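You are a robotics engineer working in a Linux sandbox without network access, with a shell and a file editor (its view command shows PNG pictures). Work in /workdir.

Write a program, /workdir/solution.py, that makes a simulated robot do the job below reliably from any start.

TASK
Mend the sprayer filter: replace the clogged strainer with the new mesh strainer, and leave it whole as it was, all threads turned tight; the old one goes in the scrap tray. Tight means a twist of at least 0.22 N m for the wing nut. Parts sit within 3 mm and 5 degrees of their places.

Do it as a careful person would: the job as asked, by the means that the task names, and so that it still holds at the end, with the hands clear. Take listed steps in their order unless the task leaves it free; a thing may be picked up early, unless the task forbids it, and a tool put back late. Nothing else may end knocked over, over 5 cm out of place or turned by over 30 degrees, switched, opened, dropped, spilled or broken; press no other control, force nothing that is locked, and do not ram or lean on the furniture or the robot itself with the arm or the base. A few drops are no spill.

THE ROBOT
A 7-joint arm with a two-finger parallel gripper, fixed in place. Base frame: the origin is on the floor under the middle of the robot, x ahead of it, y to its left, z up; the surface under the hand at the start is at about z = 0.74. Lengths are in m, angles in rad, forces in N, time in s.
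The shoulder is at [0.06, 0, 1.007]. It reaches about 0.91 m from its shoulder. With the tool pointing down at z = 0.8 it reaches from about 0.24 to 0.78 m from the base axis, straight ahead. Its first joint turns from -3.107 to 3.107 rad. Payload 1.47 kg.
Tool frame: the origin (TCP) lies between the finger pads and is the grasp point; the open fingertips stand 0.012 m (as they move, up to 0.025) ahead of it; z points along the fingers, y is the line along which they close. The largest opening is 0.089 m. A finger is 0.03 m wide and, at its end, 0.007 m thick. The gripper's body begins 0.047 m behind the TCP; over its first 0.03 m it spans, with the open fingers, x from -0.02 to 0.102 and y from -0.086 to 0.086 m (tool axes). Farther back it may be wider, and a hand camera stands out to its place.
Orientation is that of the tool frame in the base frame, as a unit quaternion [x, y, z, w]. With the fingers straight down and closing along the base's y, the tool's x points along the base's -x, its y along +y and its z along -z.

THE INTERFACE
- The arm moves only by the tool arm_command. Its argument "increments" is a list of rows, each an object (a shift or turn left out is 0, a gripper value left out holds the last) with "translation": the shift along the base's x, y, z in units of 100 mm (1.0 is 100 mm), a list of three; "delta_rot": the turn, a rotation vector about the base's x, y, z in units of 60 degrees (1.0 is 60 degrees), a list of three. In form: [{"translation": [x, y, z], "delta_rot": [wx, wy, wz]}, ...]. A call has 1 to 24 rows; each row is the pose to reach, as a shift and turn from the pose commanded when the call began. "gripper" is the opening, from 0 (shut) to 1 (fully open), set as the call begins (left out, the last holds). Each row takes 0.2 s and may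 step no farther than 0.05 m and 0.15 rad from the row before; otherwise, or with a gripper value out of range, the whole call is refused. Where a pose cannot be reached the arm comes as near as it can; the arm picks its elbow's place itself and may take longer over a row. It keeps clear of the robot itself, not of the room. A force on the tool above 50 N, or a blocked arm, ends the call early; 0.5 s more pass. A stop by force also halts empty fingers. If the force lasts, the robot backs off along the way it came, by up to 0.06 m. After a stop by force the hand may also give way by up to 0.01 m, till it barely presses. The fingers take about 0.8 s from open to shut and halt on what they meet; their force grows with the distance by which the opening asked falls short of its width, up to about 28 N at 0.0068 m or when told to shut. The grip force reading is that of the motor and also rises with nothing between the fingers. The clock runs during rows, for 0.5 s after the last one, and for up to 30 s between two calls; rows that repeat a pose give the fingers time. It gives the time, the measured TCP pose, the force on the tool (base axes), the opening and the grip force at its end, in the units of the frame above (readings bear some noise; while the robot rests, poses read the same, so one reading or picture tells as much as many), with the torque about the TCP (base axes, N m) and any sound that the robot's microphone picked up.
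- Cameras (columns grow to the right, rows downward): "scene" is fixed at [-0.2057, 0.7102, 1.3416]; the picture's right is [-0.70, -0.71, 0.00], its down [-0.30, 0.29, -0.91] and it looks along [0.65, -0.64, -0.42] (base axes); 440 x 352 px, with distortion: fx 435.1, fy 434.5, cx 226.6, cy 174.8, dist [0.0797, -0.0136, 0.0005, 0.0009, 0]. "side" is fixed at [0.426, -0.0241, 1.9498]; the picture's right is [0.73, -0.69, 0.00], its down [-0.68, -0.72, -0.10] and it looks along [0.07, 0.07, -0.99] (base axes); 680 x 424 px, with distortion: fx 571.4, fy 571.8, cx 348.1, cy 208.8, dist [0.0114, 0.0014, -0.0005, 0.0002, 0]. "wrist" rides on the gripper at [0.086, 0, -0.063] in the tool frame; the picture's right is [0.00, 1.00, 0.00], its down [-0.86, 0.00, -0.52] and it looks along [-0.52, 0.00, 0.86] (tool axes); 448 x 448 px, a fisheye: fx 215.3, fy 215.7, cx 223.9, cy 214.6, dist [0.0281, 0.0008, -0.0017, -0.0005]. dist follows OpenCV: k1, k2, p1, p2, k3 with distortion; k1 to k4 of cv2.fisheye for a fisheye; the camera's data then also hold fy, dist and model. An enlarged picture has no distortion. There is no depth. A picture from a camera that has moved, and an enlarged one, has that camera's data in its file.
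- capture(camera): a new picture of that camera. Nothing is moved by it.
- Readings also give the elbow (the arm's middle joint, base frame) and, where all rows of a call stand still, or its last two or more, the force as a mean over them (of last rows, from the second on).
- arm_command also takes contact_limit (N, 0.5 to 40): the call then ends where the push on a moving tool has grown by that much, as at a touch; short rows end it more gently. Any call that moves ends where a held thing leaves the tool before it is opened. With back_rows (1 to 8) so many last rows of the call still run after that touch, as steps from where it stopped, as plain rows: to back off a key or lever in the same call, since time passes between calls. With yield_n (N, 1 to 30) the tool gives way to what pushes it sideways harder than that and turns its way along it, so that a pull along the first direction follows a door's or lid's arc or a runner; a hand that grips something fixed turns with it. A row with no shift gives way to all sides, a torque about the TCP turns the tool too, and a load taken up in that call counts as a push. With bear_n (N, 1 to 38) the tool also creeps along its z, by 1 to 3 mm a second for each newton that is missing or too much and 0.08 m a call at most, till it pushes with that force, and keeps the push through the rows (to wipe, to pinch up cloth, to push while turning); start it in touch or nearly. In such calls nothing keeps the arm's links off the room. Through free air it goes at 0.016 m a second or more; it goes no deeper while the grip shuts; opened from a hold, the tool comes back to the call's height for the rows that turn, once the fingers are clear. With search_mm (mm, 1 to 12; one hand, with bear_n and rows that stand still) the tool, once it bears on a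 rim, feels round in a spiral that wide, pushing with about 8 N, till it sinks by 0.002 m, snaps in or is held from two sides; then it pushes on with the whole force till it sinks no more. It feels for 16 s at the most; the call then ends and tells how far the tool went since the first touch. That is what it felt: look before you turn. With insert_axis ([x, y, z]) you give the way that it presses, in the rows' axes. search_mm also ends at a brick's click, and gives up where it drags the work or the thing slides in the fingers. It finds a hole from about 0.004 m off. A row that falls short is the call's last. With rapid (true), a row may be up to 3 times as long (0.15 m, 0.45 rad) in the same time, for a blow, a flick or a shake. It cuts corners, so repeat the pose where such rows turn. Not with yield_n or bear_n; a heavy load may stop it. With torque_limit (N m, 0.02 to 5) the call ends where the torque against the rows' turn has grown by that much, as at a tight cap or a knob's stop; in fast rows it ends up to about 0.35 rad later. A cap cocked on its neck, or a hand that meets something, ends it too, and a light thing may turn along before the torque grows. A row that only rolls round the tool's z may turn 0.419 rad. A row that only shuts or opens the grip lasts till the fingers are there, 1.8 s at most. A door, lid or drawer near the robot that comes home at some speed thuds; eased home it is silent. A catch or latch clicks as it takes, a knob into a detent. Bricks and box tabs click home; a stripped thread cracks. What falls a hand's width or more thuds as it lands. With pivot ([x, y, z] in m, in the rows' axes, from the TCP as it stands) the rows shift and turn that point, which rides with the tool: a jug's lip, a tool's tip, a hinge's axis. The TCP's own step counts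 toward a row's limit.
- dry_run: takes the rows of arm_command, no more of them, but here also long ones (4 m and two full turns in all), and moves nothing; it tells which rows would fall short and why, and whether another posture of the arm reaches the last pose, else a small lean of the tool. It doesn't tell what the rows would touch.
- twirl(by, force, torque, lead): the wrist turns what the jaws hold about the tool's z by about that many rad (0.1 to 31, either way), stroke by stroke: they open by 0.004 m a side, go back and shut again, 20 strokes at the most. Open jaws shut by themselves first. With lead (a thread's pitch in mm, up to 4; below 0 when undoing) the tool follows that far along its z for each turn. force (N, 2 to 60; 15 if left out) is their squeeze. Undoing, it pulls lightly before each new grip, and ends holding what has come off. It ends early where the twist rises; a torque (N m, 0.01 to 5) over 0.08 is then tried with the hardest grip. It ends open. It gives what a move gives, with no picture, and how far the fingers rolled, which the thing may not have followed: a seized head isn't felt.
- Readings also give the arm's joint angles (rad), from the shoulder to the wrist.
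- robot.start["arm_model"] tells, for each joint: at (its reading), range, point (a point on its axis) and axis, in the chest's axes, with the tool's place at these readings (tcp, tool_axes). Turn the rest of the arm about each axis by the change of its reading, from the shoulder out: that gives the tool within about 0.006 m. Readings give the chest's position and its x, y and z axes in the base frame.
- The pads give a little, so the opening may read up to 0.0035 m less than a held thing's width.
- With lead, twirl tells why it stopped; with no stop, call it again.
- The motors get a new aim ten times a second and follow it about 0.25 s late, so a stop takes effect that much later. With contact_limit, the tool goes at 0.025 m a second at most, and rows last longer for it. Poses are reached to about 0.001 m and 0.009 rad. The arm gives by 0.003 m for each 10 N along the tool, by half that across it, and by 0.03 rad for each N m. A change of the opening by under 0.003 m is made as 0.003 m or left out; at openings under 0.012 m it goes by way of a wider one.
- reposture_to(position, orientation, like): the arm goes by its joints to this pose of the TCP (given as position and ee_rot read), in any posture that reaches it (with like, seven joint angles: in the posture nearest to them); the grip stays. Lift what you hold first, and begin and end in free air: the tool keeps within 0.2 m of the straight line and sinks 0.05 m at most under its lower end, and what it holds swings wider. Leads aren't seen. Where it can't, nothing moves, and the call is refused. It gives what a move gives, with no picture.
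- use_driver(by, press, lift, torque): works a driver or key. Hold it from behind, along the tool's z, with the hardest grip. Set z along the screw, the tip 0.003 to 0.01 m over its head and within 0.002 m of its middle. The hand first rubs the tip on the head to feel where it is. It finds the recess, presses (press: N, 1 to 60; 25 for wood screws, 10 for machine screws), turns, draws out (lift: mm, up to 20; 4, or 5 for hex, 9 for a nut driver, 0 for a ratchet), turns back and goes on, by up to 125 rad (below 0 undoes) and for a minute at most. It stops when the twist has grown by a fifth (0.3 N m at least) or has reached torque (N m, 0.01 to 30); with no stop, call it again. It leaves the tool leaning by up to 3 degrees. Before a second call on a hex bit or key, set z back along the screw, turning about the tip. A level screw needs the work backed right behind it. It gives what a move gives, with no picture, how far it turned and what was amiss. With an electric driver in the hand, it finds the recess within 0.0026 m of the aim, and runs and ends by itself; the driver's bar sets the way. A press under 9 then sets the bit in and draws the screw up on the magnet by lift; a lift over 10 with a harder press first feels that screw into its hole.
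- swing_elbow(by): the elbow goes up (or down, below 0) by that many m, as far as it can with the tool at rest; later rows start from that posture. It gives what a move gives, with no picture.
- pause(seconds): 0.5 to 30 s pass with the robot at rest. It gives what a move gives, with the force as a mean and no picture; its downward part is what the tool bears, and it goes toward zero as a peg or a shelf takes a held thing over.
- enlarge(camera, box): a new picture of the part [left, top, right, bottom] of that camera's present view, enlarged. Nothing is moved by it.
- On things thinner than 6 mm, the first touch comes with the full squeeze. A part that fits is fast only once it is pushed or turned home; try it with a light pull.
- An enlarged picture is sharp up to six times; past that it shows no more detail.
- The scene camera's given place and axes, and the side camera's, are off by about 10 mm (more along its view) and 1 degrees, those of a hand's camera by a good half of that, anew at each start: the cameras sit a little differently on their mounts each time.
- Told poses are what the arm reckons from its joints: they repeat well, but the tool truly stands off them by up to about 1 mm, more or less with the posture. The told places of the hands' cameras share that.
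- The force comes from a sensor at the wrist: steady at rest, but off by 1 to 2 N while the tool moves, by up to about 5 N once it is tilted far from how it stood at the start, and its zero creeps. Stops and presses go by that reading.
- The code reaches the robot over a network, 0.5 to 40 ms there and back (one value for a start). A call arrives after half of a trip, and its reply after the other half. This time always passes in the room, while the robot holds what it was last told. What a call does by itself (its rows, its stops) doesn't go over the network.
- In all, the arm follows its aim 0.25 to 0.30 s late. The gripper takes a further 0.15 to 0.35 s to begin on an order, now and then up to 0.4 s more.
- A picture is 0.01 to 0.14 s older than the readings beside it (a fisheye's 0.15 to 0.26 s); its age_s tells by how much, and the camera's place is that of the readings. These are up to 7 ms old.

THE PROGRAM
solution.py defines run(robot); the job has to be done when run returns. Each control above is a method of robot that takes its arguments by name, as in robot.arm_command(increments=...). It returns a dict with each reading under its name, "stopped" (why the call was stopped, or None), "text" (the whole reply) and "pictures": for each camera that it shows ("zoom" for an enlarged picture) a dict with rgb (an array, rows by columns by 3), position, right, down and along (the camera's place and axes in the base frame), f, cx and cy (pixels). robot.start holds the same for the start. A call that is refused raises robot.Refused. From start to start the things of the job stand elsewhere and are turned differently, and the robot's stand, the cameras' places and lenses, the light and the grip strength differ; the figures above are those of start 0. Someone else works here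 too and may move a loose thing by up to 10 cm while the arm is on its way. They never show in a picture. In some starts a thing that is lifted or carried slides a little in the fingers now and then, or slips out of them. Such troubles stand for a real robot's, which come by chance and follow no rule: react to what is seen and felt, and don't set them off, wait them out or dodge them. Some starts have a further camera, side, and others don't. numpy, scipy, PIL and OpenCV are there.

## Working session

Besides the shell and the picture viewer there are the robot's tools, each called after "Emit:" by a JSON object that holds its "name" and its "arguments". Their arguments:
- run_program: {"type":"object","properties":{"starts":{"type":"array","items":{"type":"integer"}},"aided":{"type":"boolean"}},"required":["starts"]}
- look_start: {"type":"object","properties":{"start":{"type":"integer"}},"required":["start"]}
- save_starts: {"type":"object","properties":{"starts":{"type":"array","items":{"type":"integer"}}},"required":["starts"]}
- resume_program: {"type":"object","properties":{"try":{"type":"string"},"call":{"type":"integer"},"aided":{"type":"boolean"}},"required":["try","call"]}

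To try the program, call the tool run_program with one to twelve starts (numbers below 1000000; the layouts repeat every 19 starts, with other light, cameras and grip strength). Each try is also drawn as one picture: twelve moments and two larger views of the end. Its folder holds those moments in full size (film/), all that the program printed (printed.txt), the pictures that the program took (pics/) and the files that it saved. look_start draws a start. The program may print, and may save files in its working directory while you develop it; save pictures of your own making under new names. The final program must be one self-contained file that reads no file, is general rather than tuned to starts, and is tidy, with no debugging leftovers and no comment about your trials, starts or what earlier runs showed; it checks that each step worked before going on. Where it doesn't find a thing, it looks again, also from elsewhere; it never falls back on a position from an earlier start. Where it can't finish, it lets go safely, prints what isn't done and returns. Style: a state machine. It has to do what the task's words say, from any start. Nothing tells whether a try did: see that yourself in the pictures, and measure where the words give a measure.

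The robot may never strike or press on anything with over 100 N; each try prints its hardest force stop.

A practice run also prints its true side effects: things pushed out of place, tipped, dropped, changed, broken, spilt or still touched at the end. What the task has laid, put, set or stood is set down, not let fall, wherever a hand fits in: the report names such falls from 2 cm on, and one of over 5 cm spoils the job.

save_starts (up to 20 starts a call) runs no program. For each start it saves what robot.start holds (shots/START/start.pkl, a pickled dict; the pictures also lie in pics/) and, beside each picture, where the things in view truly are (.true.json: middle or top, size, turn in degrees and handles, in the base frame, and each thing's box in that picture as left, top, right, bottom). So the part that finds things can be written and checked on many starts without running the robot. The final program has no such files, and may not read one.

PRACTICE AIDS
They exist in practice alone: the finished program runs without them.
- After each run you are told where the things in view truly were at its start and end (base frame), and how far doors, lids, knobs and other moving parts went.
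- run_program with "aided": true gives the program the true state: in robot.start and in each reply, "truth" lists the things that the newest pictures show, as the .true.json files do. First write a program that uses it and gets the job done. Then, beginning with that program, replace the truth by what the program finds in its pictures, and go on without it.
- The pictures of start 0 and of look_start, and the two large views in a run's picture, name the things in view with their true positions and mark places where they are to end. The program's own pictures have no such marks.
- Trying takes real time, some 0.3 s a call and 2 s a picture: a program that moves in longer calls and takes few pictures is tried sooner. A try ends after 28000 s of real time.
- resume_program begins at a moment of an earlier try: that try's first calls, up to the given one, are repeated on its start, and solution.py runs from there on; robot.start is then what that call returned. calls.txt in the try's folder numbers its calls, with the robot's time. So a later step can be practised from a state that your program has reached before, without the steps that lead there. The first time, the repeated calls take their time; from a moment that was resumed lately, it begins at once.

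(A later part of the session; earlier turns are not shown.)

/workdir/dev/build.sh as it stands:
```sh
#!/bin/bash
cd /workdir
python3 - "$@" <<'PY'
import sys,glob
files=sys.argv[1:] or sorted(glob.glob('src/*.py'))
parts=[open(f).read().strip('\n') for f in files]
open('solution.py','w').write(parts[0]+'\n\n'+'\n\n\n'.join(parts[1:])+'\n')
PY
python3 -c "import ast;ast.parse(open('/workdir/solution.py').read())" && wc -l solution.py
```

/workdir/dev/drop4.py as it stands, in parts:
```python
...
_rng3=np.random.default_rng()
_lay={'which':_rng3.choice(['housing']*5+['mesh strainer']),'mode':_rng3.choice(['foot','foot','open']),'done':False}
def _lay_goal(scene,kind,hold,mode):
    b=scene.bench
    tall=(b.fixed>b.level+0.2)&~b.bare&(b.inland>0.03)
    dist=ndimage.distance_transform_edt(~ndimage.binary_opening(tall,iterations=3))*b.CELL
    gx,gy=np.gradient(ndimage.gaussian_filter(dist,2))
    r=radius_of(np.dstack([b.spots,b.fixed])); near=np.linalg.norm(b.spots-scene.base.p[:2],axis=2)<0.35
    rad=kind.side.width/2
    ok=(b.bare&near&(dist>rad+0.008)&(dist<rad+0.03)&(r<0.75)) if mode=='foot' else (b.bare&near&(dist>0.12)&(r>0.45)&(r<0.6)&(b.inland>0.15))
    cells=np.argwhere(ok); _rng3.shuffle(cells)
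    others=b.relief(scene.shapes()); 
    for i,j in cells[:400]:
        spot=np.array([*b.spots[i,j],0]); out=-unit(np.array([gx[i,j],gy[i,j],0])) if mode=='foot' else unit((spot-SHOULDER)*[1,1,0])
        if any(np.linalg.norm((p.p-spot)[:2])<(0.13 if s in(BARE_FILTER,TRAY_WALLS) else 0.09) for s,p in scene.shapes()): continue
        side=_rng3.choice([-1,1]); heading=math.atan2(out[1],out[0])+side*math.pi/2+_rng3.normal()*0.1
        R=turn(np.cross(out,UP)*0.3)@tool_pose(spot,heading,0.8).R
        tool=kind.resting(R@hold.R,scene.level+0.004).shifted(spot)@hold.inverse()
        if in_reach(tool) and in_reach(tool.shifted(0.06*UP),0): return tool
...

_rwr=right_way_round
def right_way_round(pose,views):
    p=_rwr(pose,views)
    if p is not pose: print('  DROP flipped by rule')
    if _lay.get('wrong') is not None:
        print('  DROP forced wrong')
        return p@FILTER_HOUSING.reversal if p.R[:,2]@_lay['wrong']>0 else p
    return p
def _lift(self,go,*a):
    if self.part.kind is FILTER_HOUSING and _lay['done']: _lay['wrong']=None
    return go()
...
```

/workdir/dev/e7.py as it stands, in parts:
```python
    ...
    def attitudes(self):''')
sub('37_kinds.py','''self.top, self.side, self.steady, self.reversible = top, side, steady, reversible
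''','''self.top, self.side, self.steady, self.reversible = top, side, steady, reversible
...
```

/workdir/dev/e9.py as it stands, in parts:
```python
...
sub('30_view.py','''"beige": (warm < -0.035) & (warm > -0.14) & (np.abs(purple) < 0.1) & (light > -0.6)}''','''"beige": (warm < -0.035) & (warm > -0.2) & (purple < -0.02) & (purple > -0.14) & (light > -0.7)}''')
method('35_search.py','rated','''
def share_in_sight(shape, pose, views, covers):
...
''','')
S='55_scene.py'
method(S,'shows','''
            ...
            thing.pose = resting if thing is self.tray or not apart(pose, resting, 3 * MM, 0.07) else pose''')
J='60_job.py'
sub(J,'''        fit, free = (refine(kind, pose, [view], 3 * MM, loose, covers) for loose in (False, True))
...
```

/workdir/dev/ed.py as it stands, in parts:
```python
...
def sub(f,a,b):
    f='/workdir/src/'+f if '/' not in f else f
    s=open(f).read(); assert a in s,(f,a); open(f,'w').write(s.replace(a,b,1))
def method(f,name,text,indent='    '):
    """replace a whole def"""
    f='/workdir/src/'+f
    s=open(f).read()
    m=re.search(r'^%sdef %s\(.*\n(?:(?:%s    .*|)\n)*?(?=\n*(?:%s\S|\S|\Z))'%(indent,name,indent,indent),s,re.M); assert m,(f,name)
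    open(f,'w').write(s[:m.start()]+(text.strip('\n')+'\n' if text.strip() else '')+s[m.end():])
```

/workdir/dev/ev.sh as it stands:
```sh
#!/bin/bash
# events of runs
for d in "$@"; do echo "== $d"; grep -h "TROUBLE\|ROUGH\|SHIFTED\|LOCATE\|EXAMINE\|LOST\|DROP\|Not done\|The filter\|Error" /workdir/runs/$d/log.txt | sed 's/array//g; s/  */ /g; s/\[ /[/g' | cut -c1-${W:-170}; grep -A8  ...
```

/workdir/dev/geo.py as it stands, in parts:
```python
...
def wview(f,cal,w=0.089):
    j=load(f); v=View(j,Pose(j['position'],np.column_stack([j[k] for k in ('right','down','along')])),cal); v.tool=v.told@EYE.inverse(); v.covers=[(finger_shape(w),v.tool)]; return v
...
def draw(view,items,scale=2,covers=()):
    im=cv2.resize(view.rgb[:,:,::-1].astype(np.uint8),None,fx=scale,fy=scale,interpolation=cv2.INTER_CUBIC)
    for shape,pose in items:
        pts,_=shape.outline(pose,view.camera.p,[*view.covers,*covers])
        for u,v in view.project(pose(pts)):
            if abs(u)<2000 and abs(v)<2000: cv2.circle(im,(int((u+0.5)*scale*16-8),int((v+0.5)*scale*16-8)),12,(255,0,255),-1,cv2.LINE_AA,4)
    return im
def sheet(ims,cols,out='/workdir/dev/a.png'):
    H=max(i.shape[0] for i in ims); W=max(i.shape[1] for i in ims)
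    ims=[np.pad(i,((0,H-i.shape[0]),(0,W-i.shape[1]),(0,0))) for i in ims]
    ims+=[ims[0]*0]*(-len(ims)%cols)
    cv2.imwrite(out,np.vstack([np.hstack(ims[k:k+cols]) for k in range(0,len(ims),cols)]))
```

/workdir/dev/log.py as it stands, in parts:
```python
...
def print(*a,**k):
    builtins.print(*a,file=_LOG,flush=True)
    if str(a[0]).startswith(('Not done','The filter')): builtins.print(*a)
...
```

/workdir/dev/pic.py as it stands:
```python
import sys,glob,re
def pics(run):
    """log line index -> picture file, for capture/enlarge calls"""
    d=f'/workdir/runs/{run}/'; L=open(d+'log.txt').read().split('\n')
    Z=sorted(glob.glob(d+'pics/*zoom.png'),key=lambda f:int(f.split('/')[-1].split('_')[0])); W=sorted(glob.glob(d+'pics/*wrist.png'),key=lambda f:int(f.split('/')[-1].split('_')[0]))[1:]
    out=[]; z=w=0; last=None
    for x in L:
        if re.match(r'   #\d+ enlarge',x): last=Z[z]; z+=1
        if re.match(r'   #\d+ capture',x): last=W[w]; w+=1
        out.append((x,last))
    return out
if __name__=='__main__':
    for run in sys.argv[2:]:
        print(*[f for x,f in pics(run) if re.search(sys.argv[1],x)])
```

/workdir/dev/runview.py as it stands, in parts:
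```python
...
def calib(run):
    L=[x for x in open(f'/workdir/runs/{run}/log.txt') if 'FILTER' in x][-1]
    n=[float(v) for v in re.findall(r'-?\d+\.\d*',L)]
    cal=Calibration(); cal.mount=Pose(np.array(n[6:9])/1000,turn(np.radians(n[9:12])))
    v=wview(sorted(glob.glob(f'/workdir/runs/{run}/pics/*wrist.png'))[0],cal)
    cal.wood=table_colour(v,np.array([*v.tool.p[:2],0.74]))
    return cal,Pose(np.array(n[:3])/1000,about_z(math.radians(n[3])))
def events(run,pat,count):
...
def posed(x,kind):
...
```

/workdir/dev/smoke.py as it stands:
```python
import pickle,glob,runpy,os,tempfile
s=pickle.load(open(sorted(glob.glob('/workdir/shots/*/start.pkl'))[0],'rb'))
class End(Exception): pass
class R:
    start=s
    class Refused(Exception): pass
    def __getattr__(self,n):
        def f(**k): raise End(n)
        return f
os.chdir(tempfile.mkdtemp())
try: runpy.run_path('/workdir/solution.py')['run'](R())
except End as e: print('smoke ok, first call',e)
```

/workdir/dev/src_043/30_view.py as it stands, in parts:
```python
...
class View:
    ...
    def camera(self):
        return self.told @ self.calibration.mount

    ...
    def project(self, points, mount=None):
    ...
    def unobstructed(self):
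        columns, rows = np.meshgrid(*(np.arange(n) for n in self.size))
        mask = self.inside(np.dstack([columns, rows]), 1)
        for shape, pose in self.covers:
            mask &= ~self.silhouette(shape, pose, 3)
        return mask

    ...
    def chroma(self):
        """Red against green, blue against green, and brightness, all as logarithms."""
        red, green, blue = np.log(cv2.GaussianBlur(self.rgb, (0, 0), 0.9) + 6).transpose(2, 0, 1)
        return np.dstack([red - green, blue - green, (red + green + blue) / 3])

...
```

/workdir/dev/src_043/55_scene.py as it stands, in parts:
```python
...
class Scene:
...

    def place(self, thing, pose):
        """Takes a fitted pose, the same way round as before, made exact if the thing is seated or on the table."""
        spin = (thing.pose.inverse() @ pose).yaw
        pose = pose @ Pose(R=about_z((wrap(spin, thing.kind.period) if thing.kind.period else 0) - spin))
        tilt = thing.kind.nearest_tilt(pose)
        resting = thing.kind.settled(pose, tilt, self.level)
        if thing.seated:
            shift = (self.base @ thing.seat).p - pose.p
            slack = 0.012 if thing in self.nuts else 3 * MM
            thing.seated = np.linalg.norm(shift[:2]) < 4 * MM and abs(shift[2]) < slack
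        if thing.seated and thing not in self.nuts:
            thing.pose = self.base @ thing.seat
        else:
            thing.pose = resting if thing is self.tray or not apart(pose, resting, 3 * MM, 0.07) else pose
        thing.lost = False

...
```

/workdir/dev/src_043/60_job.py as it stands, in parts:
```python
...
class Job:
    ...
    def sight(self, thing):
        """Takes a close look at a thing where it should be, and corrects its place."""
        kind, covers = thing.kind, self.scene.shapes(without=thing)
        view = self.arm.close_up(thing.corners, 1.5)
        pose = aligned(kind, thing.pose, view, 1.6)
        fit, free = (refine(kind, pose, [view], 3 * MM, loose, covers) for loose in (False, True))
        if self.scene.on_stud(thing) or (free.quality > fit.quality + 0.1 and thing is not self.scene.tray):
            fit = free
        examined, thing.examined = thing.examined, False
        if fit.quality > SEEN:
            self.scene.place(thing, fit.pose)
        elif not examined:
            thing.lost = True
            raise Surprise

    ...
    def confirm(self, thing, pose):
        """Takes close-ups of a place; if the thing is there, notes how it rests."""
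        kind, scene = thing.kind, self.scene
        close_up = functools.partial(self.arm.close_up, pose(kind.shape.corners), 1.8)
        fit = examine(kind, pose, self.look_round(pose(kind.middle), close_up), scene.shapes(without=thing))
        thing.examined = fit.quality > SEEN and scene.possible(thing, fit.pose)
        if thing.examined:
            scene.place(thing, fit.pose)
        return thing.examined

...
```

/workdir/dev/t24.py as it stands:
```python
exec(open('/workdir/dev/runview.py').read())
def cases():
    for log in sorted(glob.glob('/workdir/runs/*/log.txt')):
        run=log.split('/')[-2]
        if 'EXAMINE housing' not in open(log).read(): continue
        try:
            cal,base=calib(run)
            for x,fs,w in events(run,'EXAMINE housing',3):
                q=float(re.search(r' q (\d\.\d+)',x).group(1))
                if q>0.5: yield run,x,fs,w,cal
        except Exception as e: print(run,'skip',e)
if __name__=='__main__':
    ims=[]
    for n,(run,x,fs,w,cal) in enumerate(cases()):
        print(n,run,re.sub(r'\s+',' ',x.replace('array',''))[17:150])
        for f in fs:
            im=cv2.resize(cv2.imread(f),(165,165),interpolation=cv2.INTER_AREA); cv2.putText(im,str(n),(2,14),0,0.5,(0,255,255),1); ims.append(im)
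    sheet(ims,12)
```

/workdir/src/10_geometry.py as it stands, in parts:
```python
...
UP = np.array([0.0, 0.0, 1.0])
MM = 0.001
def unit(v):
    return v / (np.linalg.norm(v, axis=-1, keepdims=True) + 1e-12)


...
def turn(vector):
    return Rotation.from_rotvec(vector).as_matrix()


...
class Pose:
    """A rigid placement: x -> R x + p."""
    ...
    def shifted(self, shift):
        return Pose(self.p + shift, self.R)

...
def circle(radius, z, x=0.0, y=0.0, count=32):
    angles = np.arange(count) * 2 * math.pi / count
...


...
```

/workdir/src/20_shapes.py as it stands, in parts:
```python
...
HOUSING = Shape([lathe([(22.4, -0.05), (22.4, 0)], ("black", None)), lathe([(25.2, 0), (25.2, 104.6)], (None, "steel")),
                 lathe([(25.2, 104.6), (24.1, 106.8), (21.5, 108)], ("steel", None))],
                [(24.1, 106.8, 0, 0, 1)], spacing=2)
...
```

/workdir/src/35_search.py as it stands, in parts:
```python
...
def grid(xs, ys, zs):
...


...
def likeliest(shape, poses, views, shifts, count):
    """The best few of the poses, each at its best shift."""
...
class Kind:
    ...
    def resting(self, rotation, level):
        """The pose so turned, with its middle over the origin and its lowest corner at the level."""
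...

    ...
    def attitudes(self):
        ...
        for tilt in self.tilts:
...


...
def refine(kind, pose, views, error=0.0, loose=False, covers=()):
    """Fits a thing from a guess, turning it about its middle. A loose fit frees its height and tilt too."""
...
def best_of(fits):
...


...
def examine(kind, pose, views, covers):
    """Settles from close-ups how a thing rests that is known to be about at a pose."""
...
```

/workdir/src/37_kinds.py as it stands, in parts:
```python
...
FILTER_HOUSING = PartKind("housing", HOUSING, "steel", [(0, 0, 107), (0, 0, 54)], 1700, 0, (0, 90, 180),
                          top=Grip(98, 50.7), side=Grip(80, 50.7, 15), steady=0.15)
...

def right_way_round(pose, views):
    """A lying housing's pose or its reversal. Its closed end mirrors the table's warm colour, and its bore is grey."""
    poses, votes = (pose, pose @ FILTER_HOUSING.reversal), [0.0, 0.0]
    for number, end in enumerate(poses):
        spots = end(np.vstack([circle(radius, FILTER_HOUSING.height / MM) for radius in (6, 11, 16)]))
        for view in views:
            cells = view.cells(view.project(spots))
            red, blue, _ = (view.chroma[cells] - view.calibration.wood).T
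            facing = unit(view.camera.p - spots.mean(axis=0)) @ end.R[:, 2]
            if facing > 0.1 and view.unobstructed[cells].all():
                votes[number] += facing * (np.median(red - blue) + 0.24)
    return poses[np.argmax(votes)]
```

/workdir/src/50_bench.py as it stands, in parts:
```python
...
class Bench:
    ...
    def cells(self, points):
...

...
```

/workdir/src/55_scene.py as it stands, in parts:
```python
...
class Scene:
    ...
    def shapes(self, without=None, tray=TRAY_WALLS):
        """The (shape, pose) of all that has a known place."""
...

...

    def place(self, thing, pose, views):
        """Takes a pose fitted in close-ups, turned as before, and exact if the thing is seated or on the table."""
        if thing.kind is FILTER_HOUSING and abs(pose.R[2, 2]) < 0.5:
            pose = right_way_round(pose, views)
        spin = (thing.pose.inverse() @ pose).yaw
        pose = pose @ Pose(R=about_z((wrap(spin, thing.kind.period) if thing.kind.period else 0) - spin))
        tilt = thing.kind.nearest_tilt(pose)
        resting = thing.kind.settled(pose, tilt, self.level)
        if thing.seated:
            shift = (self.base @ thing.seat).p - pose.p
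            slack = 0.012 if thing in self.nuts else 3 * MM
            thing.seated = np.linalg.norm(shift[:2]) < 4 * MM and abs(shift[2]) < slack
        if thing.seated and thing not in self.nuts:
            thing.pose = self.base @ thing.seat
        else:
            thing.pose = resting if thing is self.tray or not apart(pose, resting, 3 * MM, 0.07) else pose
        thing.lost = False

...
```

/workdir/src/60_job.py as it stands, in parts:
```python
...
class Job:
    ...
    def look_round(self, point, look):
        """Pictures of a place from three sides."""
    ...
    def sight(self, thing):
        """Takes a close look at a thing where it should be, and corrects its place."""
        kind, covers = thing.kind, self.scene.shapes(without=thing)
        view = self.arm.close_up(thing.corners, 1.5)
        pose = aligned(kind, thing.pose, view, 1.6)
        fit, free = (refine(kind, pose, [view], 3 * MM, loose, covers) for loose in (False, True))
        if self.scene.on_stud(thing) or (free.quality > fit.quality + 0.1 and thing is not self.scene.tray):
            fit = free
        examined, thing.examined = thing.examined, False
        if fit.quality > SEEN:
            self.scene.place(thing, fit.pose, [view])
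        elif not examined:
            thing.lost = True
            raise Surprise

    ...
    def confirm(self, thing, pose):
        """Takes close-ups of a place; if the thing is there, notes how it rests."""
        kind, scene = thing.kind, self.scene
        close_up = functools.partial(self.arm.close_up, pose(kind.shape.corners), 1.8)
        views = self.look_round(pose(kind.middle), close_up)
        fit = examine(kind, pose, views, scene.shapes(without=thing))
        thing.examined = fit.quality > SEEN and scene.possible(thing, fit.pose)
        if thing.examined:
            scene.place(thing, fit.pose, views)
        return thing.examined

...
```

```bash
cd /workdir; W=150 dev/ev.sh 044_start8 044_start13 044_start18 | grep -v "forced wrong"; for s in 0 2 5 6 7 10 14 15 17; do echo "-- $s: $(grep -h 'DROP\|TROUBLE' runs/044_start$s/log.txt | cut -c1-42 | sed 's/  */ /g' | uniq | tr '\n' ';')"; done
```

```text
== 044_start8
 DROP taper
 DROP foot housing [615.2 -255. 800. ] #222
 LOCATE housing lost (636.9 -322.2 765.8 y170.6 t90.0) mid [645.8 -268.9 765.8] q 0.59 sup 0.59 TRUE [(([628., -266., 766.]), 169.0, 90)] 3s
 EXAMINE housing (656.5 -218.3 768.6 y-10.1 t84.1) mid [647.3 -271.2 774.1] q 0.43 sup 0.43 TRUE [(([628., -266., 766.]), 169.0, 90)] 2s
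 DROP taper
 DROP taper
 TROUBLE PICK Stuck the hand cannot get at the housing housing #340
Not done, because the hand cannot get at the housing: the housing is not in its place; the clamp bar is not in its place; the wing nut is not in its p
== 044_start13
 SHIFTED clamp bar #215
 DROP taper
 DROP open housing [472.6 366.9 798. ] #235
 LOCATE housing lost (424.3 404.4 764.7 y52.0 t90.0) mid [466.8 371.1 764.7] q 0.67 sup 0.67 TRUE [(([466., 373., 766.]), 52.0, 90)] 1s
 EXAMINE housing (507.6 339.6 765.2 y-127.9 t89.7) mid [465. 372.8 765.5] q 0.62 sup 0.62 TRUE [(([466., 373., 766.]), 52.0, 90)] 2s
 TROUBLE FIT Slipped stopper #333
 LOCATE stopper lost (727.3 401.1 746.5 y92.5 t51.0) mid [737. 401.5 754.4] q 0.62 sup 0.74 TRUE [(([-511., 406., 13.]), 5.0, 116)] 9s
 EXAMINE stopper (722.9 407.3 757.0 y100.2 t56.0) mid [733.1 409.4 764. ] q 0.32 sup 0.46 TRUE [] 1s
 LOCATE stopper lost (687.4 408.8 788.5 y96.5 t51.0) mid [697.1 409.9 796.3] q 0.62 sup 0.78 TRUE [] 15s
 EXAMINE stopper (698.6 414.6 790.3 y102.9 t54.6) mid [708.6 416.6 797.5] q 0.45 sup 0.50 TRUE [] 1s
 DROP taper
 GRASP stopper ROUGH (700.1 409.1 813.4 y41.3 t25.8) span 31 off 4 room -25
 GRASP stopper ROUGH (700.1 409.1 813.4 y41.3 t25.8) span 31 off 4 room -25
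 LOCATE stopper lost (714.0 417.3 746.4 y129.2 t51.0) mid [721.6 423.4 754.2] q 0.49 sup 0.69 TRUE [] 11s
 EXAMINE stopper (710.8 423.0 755.4 y102.8 t56.7) mid [721. 425.3 762.3] q 0.45 sup 0.50 TRUE [] 1s
 DROP taper
 DROP taper
 TROUBLE PICK Stuck the hand cannot get at the stopper stopper #386
Not done, because the hand cannot get at the stopper: the stopper is not in its place; the housing is not in its place; the clamp bar is not in its pl
== 044_start18
 DROP taper
 DROP open housing [470.6 -250. 798.2] #238
 LOCATE housing lost (832.6 -28.6 925.3 y-45.9 t90.0) mid [793.8 -66.2 925.3] q 0.79 sup 0.79 TRUE [(([640., -344., 26.]), 13.0, 90)] 25s
 EXAMINE housing (840.6 -46.9 916.2 y-73.7 t83.1) mid [789.2 -62. 922.7] q 0.40 sup 0.40 TRUE [(([640., -344., 26.]), 13.0, 90)] 1s
 LOCATE housing lost (818.1 -36.1 925.2 y-38.9 t90.0) mid [784.1 -78.1 925.2] q 0.75 sup 0.75 TRUE [(([640., -344., 26.]), 13.0, 90)] 27s
 EXAMINE housing (788.8 -142.0 921.8 y172.3 t86.8) mid [795.8 -88.6 924.9] q 0.38 sup 0.38 TRUE [(([640., -344., 26.]), 13.0, 90)] 1s
 LOCATE housing lost (757.7 2.6 925.2 y-8.7 t90.0) mid [749.5 -50.8 925.2] q 0.68 sup 0.68 TRUE [(([640., -344., 26.]), 13.0, 90)] 21s
 EXAMINE housing (761.4 -7.5 922.6 y-9.7 t84.7) mid [752.7 -60.6 927.5] q 0.36 sup 0.36 TRUE [(([640., -344., 26.]), 13.0, 90)] 1s
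 LOCATE housing lost None TRUE [(([640., -344., 26.]), 13.0, 90)] 34s
 LOCATE housing lost None TRUE [(([640., -344., 26.]), 13.0, 90)] 34s
 TROUBLE SEEK Stuck the housing is nowhere to be seen housing #330
Not done, because the housing is nowhere to be seen: the clogged strainer is not in the tray; the mesh strainer is not in its place; the housing is no
-- 0:  DROP taper; DROP foot mesh strainer [ 585.5 -145.7 ;
-- 2:  DROP taper; DROP foot housing [ 585. -159.7 799.3]; TROUBLE SEEK Surprise housing #264; TROUBLE SEEK Surprise housing #291; TROUBLE PICK Surprise stopper #375; DROP taper; DROP flipped by rule; TROUBLE PICK Surprise housing #482; DROP flipped by rule;
-- 5:  DROP taper; DROP foot housing [ 645.9 -142.8 800.6]; DROP taper; TROUBLE PARK Slipped housing #394; TROUBLE PICK Surprise housing #454; TROUBLE PICK Surprise housing #490;
-- 6:  DROP taper; DROP foot housing [682.6 392.4 798.3] #2; DROP taper; TROUBLE FIT Slipped housing #407;
-- 7:  DROP taper; DROP foot housing [ 663.5 -188.8 798.5]; DROP taper; TROUBLE PICK Surprise housing #369; TROUBLE PICK Surprise housing #409;
-- 10:  DROP taper; DROP open housing [602.9 236.9 799.1] #2; DROP forced wrong; DROP flipped by rule; DROP forced wrong; TROUBLE PICK Surprise housing #385; TROUBLE PICK Surprise housing #421; TROUBLE PICK Surprise housing #458;
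-- 14:  DROP taper; DROP foot housing [723.8 -14.1 797.7] #2; DROP taper;
-- 15:  DROP taper; DROP foot housing [ 664.3 -198.7 798.5]; DROP taper;
-- 17:  DROP taper; DROP foot housing [ 607.5 -196.3 798.9]; DROP flipped by rule; TROUBLE PICK Surprise housing #379;
```

```bash
cd /workdir; cat > dev/t29.py <<'EOF'
exec(open('/workdir/dev/runview.py').read())
run=sys.argv[1]; cal,base=calib(run); ims=[]
for pat in ('LOCATE housing','EXAMINE housing'):
    for x,fs,w in list(events(run,pat,3))[:1]:
        for f in fs:
            v=wview(f,cal,w); ims.append(cv2.resize(draw(v,[(HOUSING,posed(x,FILTER_HOUSING))],1),(440,440)))
sheet(ims,3)
EOF
python3 dev/t29.py 044_start8; grep -h "SIGHT housing\|EXAMINE housing\|GRASP housing\|STATE" runs/044_start10/log.txt | sed 's/array//g; s/  */ /g' | cut -c1-140 | sed -n '/STATE SEEK/,$p' | grep -v "STATE PICK\|STATE PARK" | head -50
```

```text
STATE SEEK housing #230
 EXAMINE housing (617.9 192.0 765.9 y-135.7 t89.3) mid [580.2 230.6 766.5] q 0.58 sup 0.58 TRUE [(([581., 230., 766.]), 44.0, 90)] 1s
STATE SCRAP clogged strainer #272
STATE FIT mesh strainer #294
STATE FIT stopper #320
 GRASP housing (602.8 207.5 773.0 y-45.6 t0.0) span 50 off 32 room 6
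 SIGHT housing loose (542.6 268.3 765.5 y45.0 t90.0) d(tool) [0.8 0.6 0.7] q 0.51 0.60 
 GRASP housing (603.7 207.2 773.0 y-45.0 t0.0) span 50 off 32 room 6
 GRASP housing (625.4 142.4 776.5 y120.2 t130.2) span 50 off 19 room 24
 SIGHT housing loose (588.1 219.4 765.5 y29.2 t90.0) d(tool) [-0.8 6.6 -0.1] q 0.25 0.54 
 GRASP housing (630.2 144.0 776.5 y119.2 t130.2) span 50 off 19 room 24
 SIGHT housing loose (644.8 152.2 740.4 y138.1 t0.0) d(tool) [ 0.2 -0.3 0.4] q 0.17 0.23 LOST
STATE SEEK housing #385
 EXAMINE housing (643.9 151.5 745.0 y-0.0 t0.6) mid [644.4 151.9 798.9] q 0.70 sup 0.70 TRUE [(([645., 151., 794.]), 4.0, 180)] 1s
 GRASP housing (644.9 152.1 842.9 y-41.9 t0.6) span 50 off 0 room 24
 SIGHT housing loose (643.9 151.5 745.0 y138.1 t0.6) d(tool) [ 1.7 -0.2 0.2] q 0.31 0.34 
 GRASP housing (644.9 152.1 842.9 y-41.9 t0.6) span 50 off 0 room 24
 SIGHT housing loose (644.5 152.5 740.4 y-179.9 t0.0) d(tool) [ 0.1 -1.2 0.3] q 0.13 0.16 LOST
STATE SEEK housing #421
 EXAMINE housing (644.0 153.4 744.7 y-0.0 t0.3) mid [644.2 153.6 798.7] q 0.70 sup 0.70 TRUE [(([645., 153., 794.]), 46.0, 180)] 1s
 GRASP housing (644.4 153.7 842.7 y0.1 t0.3) span 50 off 0 room 24
 SIGHT housing loose (644.0 153.4 744.7 y-179.9 t0.3) d(tool) [ 0.9 -0.2 0.6] q 0.28 0.28 
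 GRASP housing (644.4 153.7 842.7 y0.1 t0.3) span 50 off 0 room 24
 SIGHT housing loose (645.3 152.6 740.4 y179.9 t0.0) d(tool) [-0. 0.3 0.2] q 0.13 0.15 LOST
STATE SEEK housing #458
 EXAMINE housing (645.2 152.4 847.6 y-0.0 t0.5) mid [644.7 152.2 793.6] q 0.68 sup 0.68 TRUE [(([646., 152., 794.]), 46.0, 180)] 1s
 GRASP housing (645.2 145.9 831.4 y90.0 t130.2) span 50 off 7 room 24
 SIGHT housing loose (645.0 151.8 848.3 y-179.9 t0.0) d(tool) [ 0.9 -0.2 -1.4] q 0.68 0.73 
 GRASP housing (645.0 145.4 831.4 y90.0 t130.2) span 50 off 7 room 24
 GRASP housing (642.9 141.9 776.5 y119.6 t130.2) span 50 off 19 room 24
 SIGHT housing loose (603.1 217.4 765.5 y-150.0 t90.0) d(tool) [-0.6 2.7 -1. ] q 0.44 0.50 
 GRASP housing (646.3 142.5 776.5 y120.0 t130.2) span 50 off 19 room 24
 SIGHT housing loose (644.3 152.5 740.4 y-120.1 t0.0) d(tool) [-0.4 -0.3 0.7] q 0.46 0.46 
STATE FIT housing #523
STATE FIT clamp bar #548
STATE FIT wing nut #572
STATE RUN_DOWN wing nut #580
STATE FIT wing nut #636
STATE RUN_DOWN wing nut #644
STATE TIGHTEN wing nut #690
STATE INSPECT wing nut #759
```

View /workdir/dev/a.png

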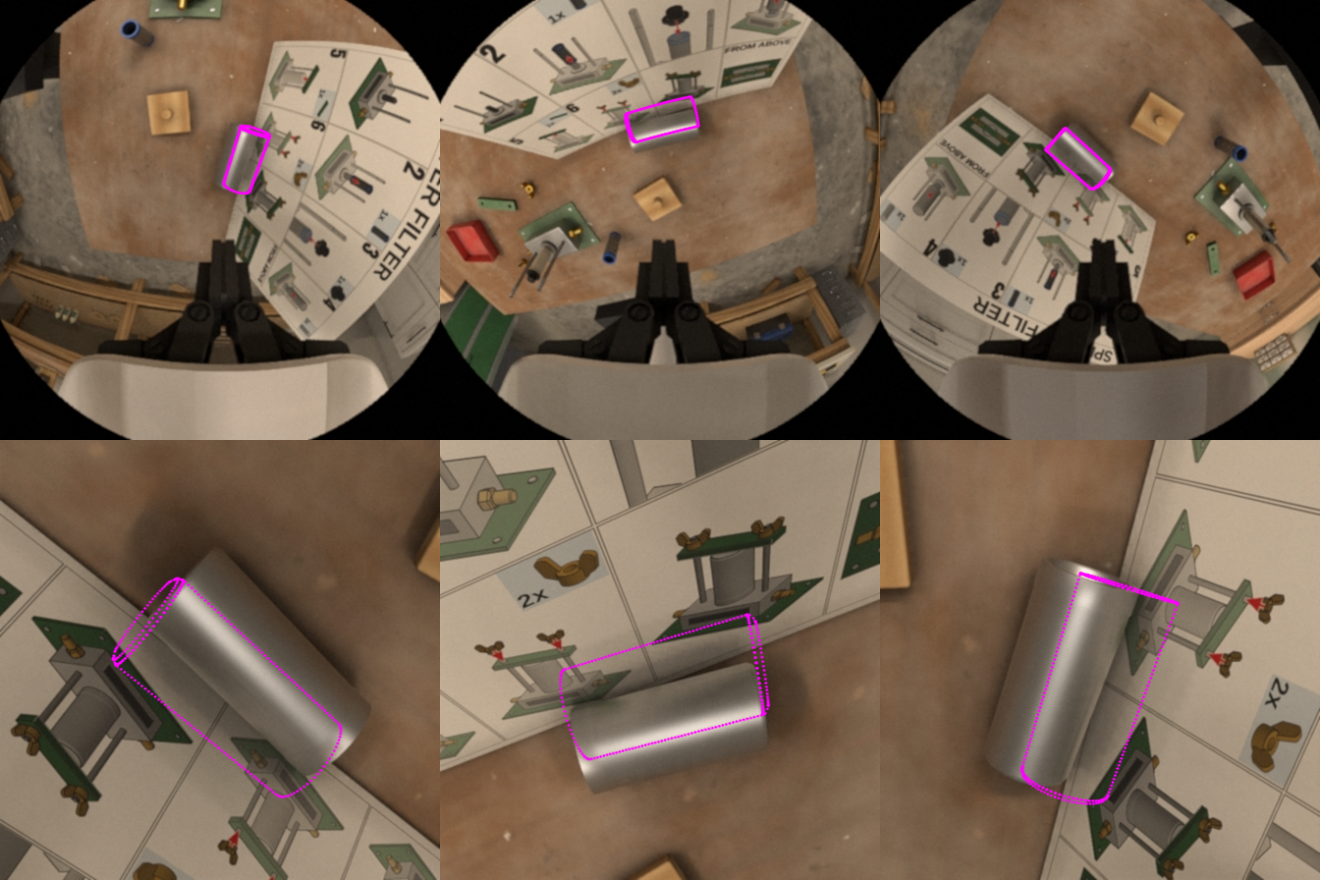

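```bash
cd /workdir; cat > dev/t26.py <<'EOF'
exec(open('/workdir/dev/t24.py').read().split("if __name__")[0])
K=FILTER_HOUSING
def light(v,pose,rs):
    pts=np.vstack([circle(r,108,count=16) for r in rs])
    c=v.cells(v.project(pose(pts))); l=(v.chroma[c]-v.calibration.wood)[:,2]
    return np.percentile(l,[10,50,90])
np.set_printoptions(precision=2)
for n,(run,x,fs,w,cal) in enumerate(cases()):
    pose=posed(x,K)
    if abs(pose.R[2,2])>0.9 and n not in (1,2,3,9,10,11,20,21,23):
        pose=Pose(pose(K.middle)-K.middle)
        print(n,run,x.split('TRUE')[1][-12:-3],*['%s'%light(wview(f,cal,w),pose,(6,11,16)) for f in fs])
EOF
python3 dev/t26.py
cat > dev/t30.py <<'EOF'
exec(open('/workdir/dev/runview.py').read())
np.set_printoptions(precision=0,suppress=True)
K=FILTER_HOUSING
run='044_start8'; cal,base=calib(run)
x,fs,w=next(events(run,'EXAMINE housing',3)); views=[wview(f,cal,w) for f in fs]
x0=next(events(run,'LOCATE housing',3)); p0=posed(x0[0],K)
for d in (0,-0.019):
    t=time.time(); f=examine(K,p0.shifted([d,0.003*(d<0),0]),views,[]); print(f.pose(K.middle)*1000,f.quality,time.time()-t)
    vs=[wview(g,cal,w) for g in x0[1]]; f=refine(K,p0.shifted([d,0.003*(d<0),0]),vs); print('wide',f.pose(K.middle)*1000,f.quality)
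EOF
python3 dev/t30.py
```

```text
0 024_start11 87.0, 0)] [0.56 0.75 0.84] [0.54 0.69 0.86] [0.17 0.39 0.63]
7 027_start17 91.0, 0)] [0.43 0.72 0.79] [0.23 0.39 0.67] [0.24 0.48 0.7 ]
8 027_start8 83.0, 0)] [0.54 0.81 0.85] [0.43 0.59 0.84] [0.1  0.32 0.51]
15 035_start130  [] [0.6  0.86 0.89] [0.58 0.7  0.88] [0.36 0.55 0.79]
19 043_start2 .0, 180)] [-0.9  -0.8  -0.46] [-1.05 -0.37 -0.17] [-0.87 -0.73 -0.47]
22 043_start2 .0, 180)] [-0.94 -0.75 -0.44] [-0.96 -0.29 -0.04] [-0.81 -0.7  -0.3 ]
24 043_start2 .0, 180)] [-0.85 -0.7  -0.4 ] [-0.92 -0.23 -0.01] [-0.85 -0.68 -0.28]
26 044_start10 .0, 180)] [-0.76 -0.62 -0.18] [-0.95 -0.66 -0.29] [-1.   -0.79 -0.34]
27 044_start10 .0, 180)] [-0.8  -0.61 -0.21] [-0.92 -0.61 -0.28] [-0.95 -0.72 -0.3 ]
28 044_start10 .0, 180)] [-0.77 -0.55 -0.18] [-0.94 -0.57 -0.26] [-1.11 -0.77 -0.39]
38 044_start6 43.0, 0)] [0.45 0.64 0.79] [0.63 0.8  0.83] [0.39 0.64 0.81]
[ 646. -267.  774.] 0.42440633231818153 0.6000368595123291
wide [ 645. -268.  766.] 0.58820530566179
[ 627. -264.  771.] 0.5809654297677438 0.6285653114318848
wide [ 627. -264.  766.] 0.5434815966353977
```

```bash
cd /workdir; cat > /tmp/e.py <<'EOF'
exec(open('/workdir/dev/ed.py').read())
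method('37_kinds.py','right_way_round','',indent='')
s=open('/workdir/src/37_kinds.py').read().rstrip('\n')+'\n'; open('/workdir/src/37_kinds.py','w').write(s)
method('35_search.py','examine','''
def right_way_round(kind, fit, views, covers):
    """The fit, made anew if it has the housing's ends mixed up.

    The bore is a dull grey. The closed end mirrors the lamps when it stands, and the warm table when it lies.
    """
    if kind.shape is not HOUSING:
        return fit
    turned, votes = fit.pose @ kind.reversal, 0.0
    for sign, end in ((1, fit.pose), (-1, turned)):
        spots = end(np.vstack([circle(radius, kind.height / MM) for radius in (6, 11, 16)]))
        for view in views:
            cells = view.cells(view.project(spots))
            red, blue, light = (view.chroma[cells] - view.calibration.wood).T
            facing = unit(view.camera.p - spots.mean(axis=0)) @ end.R[:, 2]
            if facing > 0.1 and view.unobstructed[cells].all():
                votes += sign * facing * np.median(light + 0.1 if end.tilt < 0.6 else red - blue + 0.24)
    return fit if votes >= 0 else refine(kind, turned, views, 4 * MM, True, covers)


def examine(kind, pose, views, covers):
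    """Settles from close-ups how a thing rests that is known to be about at a pose."""
    middle = pose(kind.middle)
    level = pose(kind.shape.corners)[:, 2].min()
    rests = [kind.resting(rotation, level).shifted(middle * [1, 1, 0]) for rotation in kind.attitudes()]
    steps = np.arange(-7, 8) if kind.shape is HOUSING else np.arange(-3, 4)
    coarse = [view.coarse(middle, 2.5 * MM) for view in views]
    poses = [pose, *likeliest(kind.shape, rests, coarse, grid(3 * steps, 3 * steps, [-4, 0, 4]) * MM, 5)]
    views = [view.coarse(middle, kind.size / 45) for view in views]
    fit = best_of(refine(kind, guess, views, 4 * MM, True, covers) for guess in poses)
    return right_way_round(kind, fit, views, covers)
''',indent='')
sub('55_scene.py','''    def place(self, thing, pose, views):
        """Takes a pose fitted in close-ups, turned as before, and exact if the thing is seated or on the table."""
        if thing.kind is FILTER_HOUSING and abs(pose.R[2, 2]) < 0.5:
            pose = right_way_round(pose, views)
''','''    def place(self, thing, pose):
        """Takes a fitted pose, the same way round as before, made exact if the thing is seated or on the table."""
''')
sub('60_job.py','self.scene.place(thing, fit.pose, [view])','self.scene.place(thing, fit.pose)')
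sub('60_job.py','''        examined, thing.examined = thing.examined, False
''','''        if fit.pose.tilt > 0.6:
            fit = right_way_round(kind, fit, [view], covers)
        examined, thing.examined = thing.examined, False
''')
sub('60_job.py','''        views = self.look_round(pose(kind.middle), close_up)
        fit = examine(kind, pose, views, scene.shapes(without=thing))
''','''        fit = examine(kind, pose, self.look_round(pose(kind.middle), close_up), scene.shapes(without=thing))
''')
sub('60_job.py','scene.place(thing, fit.pose, views)','scene.place(thing, fit.pose)')
EOF
python3 /tmp/e.py; awk 'length>120' src/*.py; python3 dev/t30.py
cat > dev/t25.py <<'EOF'
exec(open('/workdir/dev/t24.py').read().split("if __name__")[0])
K=FILTER_HOUSING
np.set_printoptions(precision=0,suppress=True)
for n,(run,x,fs,w,cal) in enumerate(cases()):
    if n==6: continue
    views=[wview(f,cal,w) for f in fs]; pose=posed(x,K)
    a=examine(K,pose,views,[])
    print(n,run,'%s tilt %.0f q %.2f'%('same' if a.pose.R[:,2]@pose.R[:,2]>0 else 'FLIP',math.degrees(a.pose.tilt),a.quality),'d',(a.pose(K.middle)-pose(K.middle))*1000,x.split('TRUE')[1][-9:-4])
EOF
python3 dev/t25.py
```

```text
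[ 627. -266.  773.] 0.5779147765001654 1.5587987899780273
wide [ 645. -268.  766.] 0.58820530566179
[ 627. -264.  771.] 0.5809654297677438 1.5024168491363525
wide [ 627. -264.  766.] 0.5434815966353977
0 024_start11 same tilt 0 q 0.68 d [ 0.  1. -1.] 0, 0)
1 025_start13 same tilt 3 q 0.64 d [-0.  1. -1.] 0, 3)
2 025_start13 same tilt 1 q 0.63 d [ 0.  2. -1.] 0, 0)
3 025_start14 same tilt 0 q 0.77 d [ 1. -0. -4.] 0, 0)
4 026_start101 same tilt 90 q 0.66 d [-2. -1.  3.]  [
5 026_start101 same tilt 90 q 0.55 d [-2. -0.  3.]  [
7 027_start17 same tilt 1 q 0.64 d [-0.  1. -0.] 0, 0)
8 027_start8 same tilt 0 q 0.63 d [-1.  1.  2.] 0, 0)
9 028_start10 same tilt 1 q 0.66 d [-1. -1.  1.] 0, 0)
10 028_start17 same tilt 1 q 0.56 d [0. 1. 2.] 0, 0)
11 028_start2 same tilt 1 q 0.60 d [0. 2. 3.] 0, 0)
12 030_start121 same tilt 88 q 0.48 d [ 2.  2. -4.]  [
13 030_start121 same tilt 89 q 0.49 d [ 1.  1. -4.]  [
14 030_start124 same tilt 90 q 0.51 d [ 1.  2. -6.]  [
15 035_start130 same tilt 2 q 0.50 d [0. 3. 0.]  [
16 040_start166 same tilt 89 q 0.50 d [1. 2. 0.]  [
17 043_start16 same tilt 90 q 0.62 d [ 1.  2. -3.] , 90)
18 043_start2 FLIP tilt 94 q 0.47 d [-1.  3. -0.] , 90)
19 043_start2 FLIP tilt 179 q 0.56 d [-2.  2. -3.]  180)
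20 043_start2 FLIP tilt 179 q 0.57 d [-2.  2. -3.]  180)
21 043_start2 FLIP tilt 180 q 0.58 d [-2.  3. -3.]  180)
22 043_start2 FLIP tilt 179 q 0.55 d [-2.  2. -3.]  180)
23 043_start2 FLIP tilt 179 q 0.55 d [-2.  2. -3.]  180)
24 043_start2 FLIP tilt 179 q 0.55 d [-2.  2. -4.]  180)
25 044_start10 same tilt 89 q 0.54 d [-1. -1. -2.] , 90)
26 044_start10 FLIP tilt 179 q 0.57 d [-0. -1. -5.]  180)
27 044_start10 FLIP tilt 179 q 0.60 d [-1. -1. -5.]  180)
28 044_start10 same tilt 180 q 0.56 d [ 0. -0. -0.]  180)
29 044_start13 FLIP tilt 87 q 0.56 d [ 2. -0. -0.] , 90)
30 044_start14 same tilt 90 q 0.62 d [ 2. -1. -5.] , 90)
31 044_start15 same tilt 90 q 0.54 d [ 1.  2. -4.] , 90)
32 044_start17 FLIP tilt 90 q 0.58 d [ 1. -0.  3.] , 90)
33 044_start17 same tilt 90 q 0.51 d [-1.  1.  3.] , 90)
34 044_start2 FLIP tilt 90 q 0.49 d [-1. -1.  1.] , 90)
35 044_start5 same tilt 90 q 0.62 d [-1.  0.  1.] , 90)
36 044_start5 same tilt 90 q 0.54 d [-1.  0.  1.] , 90)
37 044_start6 same tilt 91 q 0.64 d [-1. -1. -0.] , 90)
38 044_start6 same tilt 0 q 0.48 d [-0. -1.  1.] 0, 0)
39 044_start7 same tilt 90 q 0.61 d [ 1.  0. -0.] , 90)
40 044_start7 same tilt 90 q 0.50 d [ 1.  1. -1.] , 90)
```

```bash
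cd /workdir; python3 - <<'EOF'
s=open('dev/drop4.py').read()
a=s.index('_rwr=right_way_round'); b=s.index('def _lift(')
s=s[:a]+'''_rwr=right_way_round
def right_way_round(kind,fit,views,covers):
    f=_rwr(kind,fit,views,covers)
    if f is not fit: print('  DROP flipped by rule')
    if kind is FILTER_HOUSING and _lay.get('wrong') is not None and f.pose.R[:,2]@_lay['wrong']>0:
        print('  DROP forced wrong'); f.pose=f.pose@kind.reversal
    return f
'''+s[b:]
s=s.replace("'mode':_rng3.choice(['foot','foot','open'])","'mode':_rng3.choice(['foot','open'])")
s=s.replace("R=turn(np.cross(out,UP)*0.3)@","R=turn(np.cross(out,UP)*0.3*(mode=='foot'))@")
open('dev/drop4.py','w').write(s)
EOF
dev/build.sh src/*.py dev/log.py dev/drop4.py && python3 dev/smoke.py
```

```text
2254 solution.py
smoke ok, first call reposture_to
```

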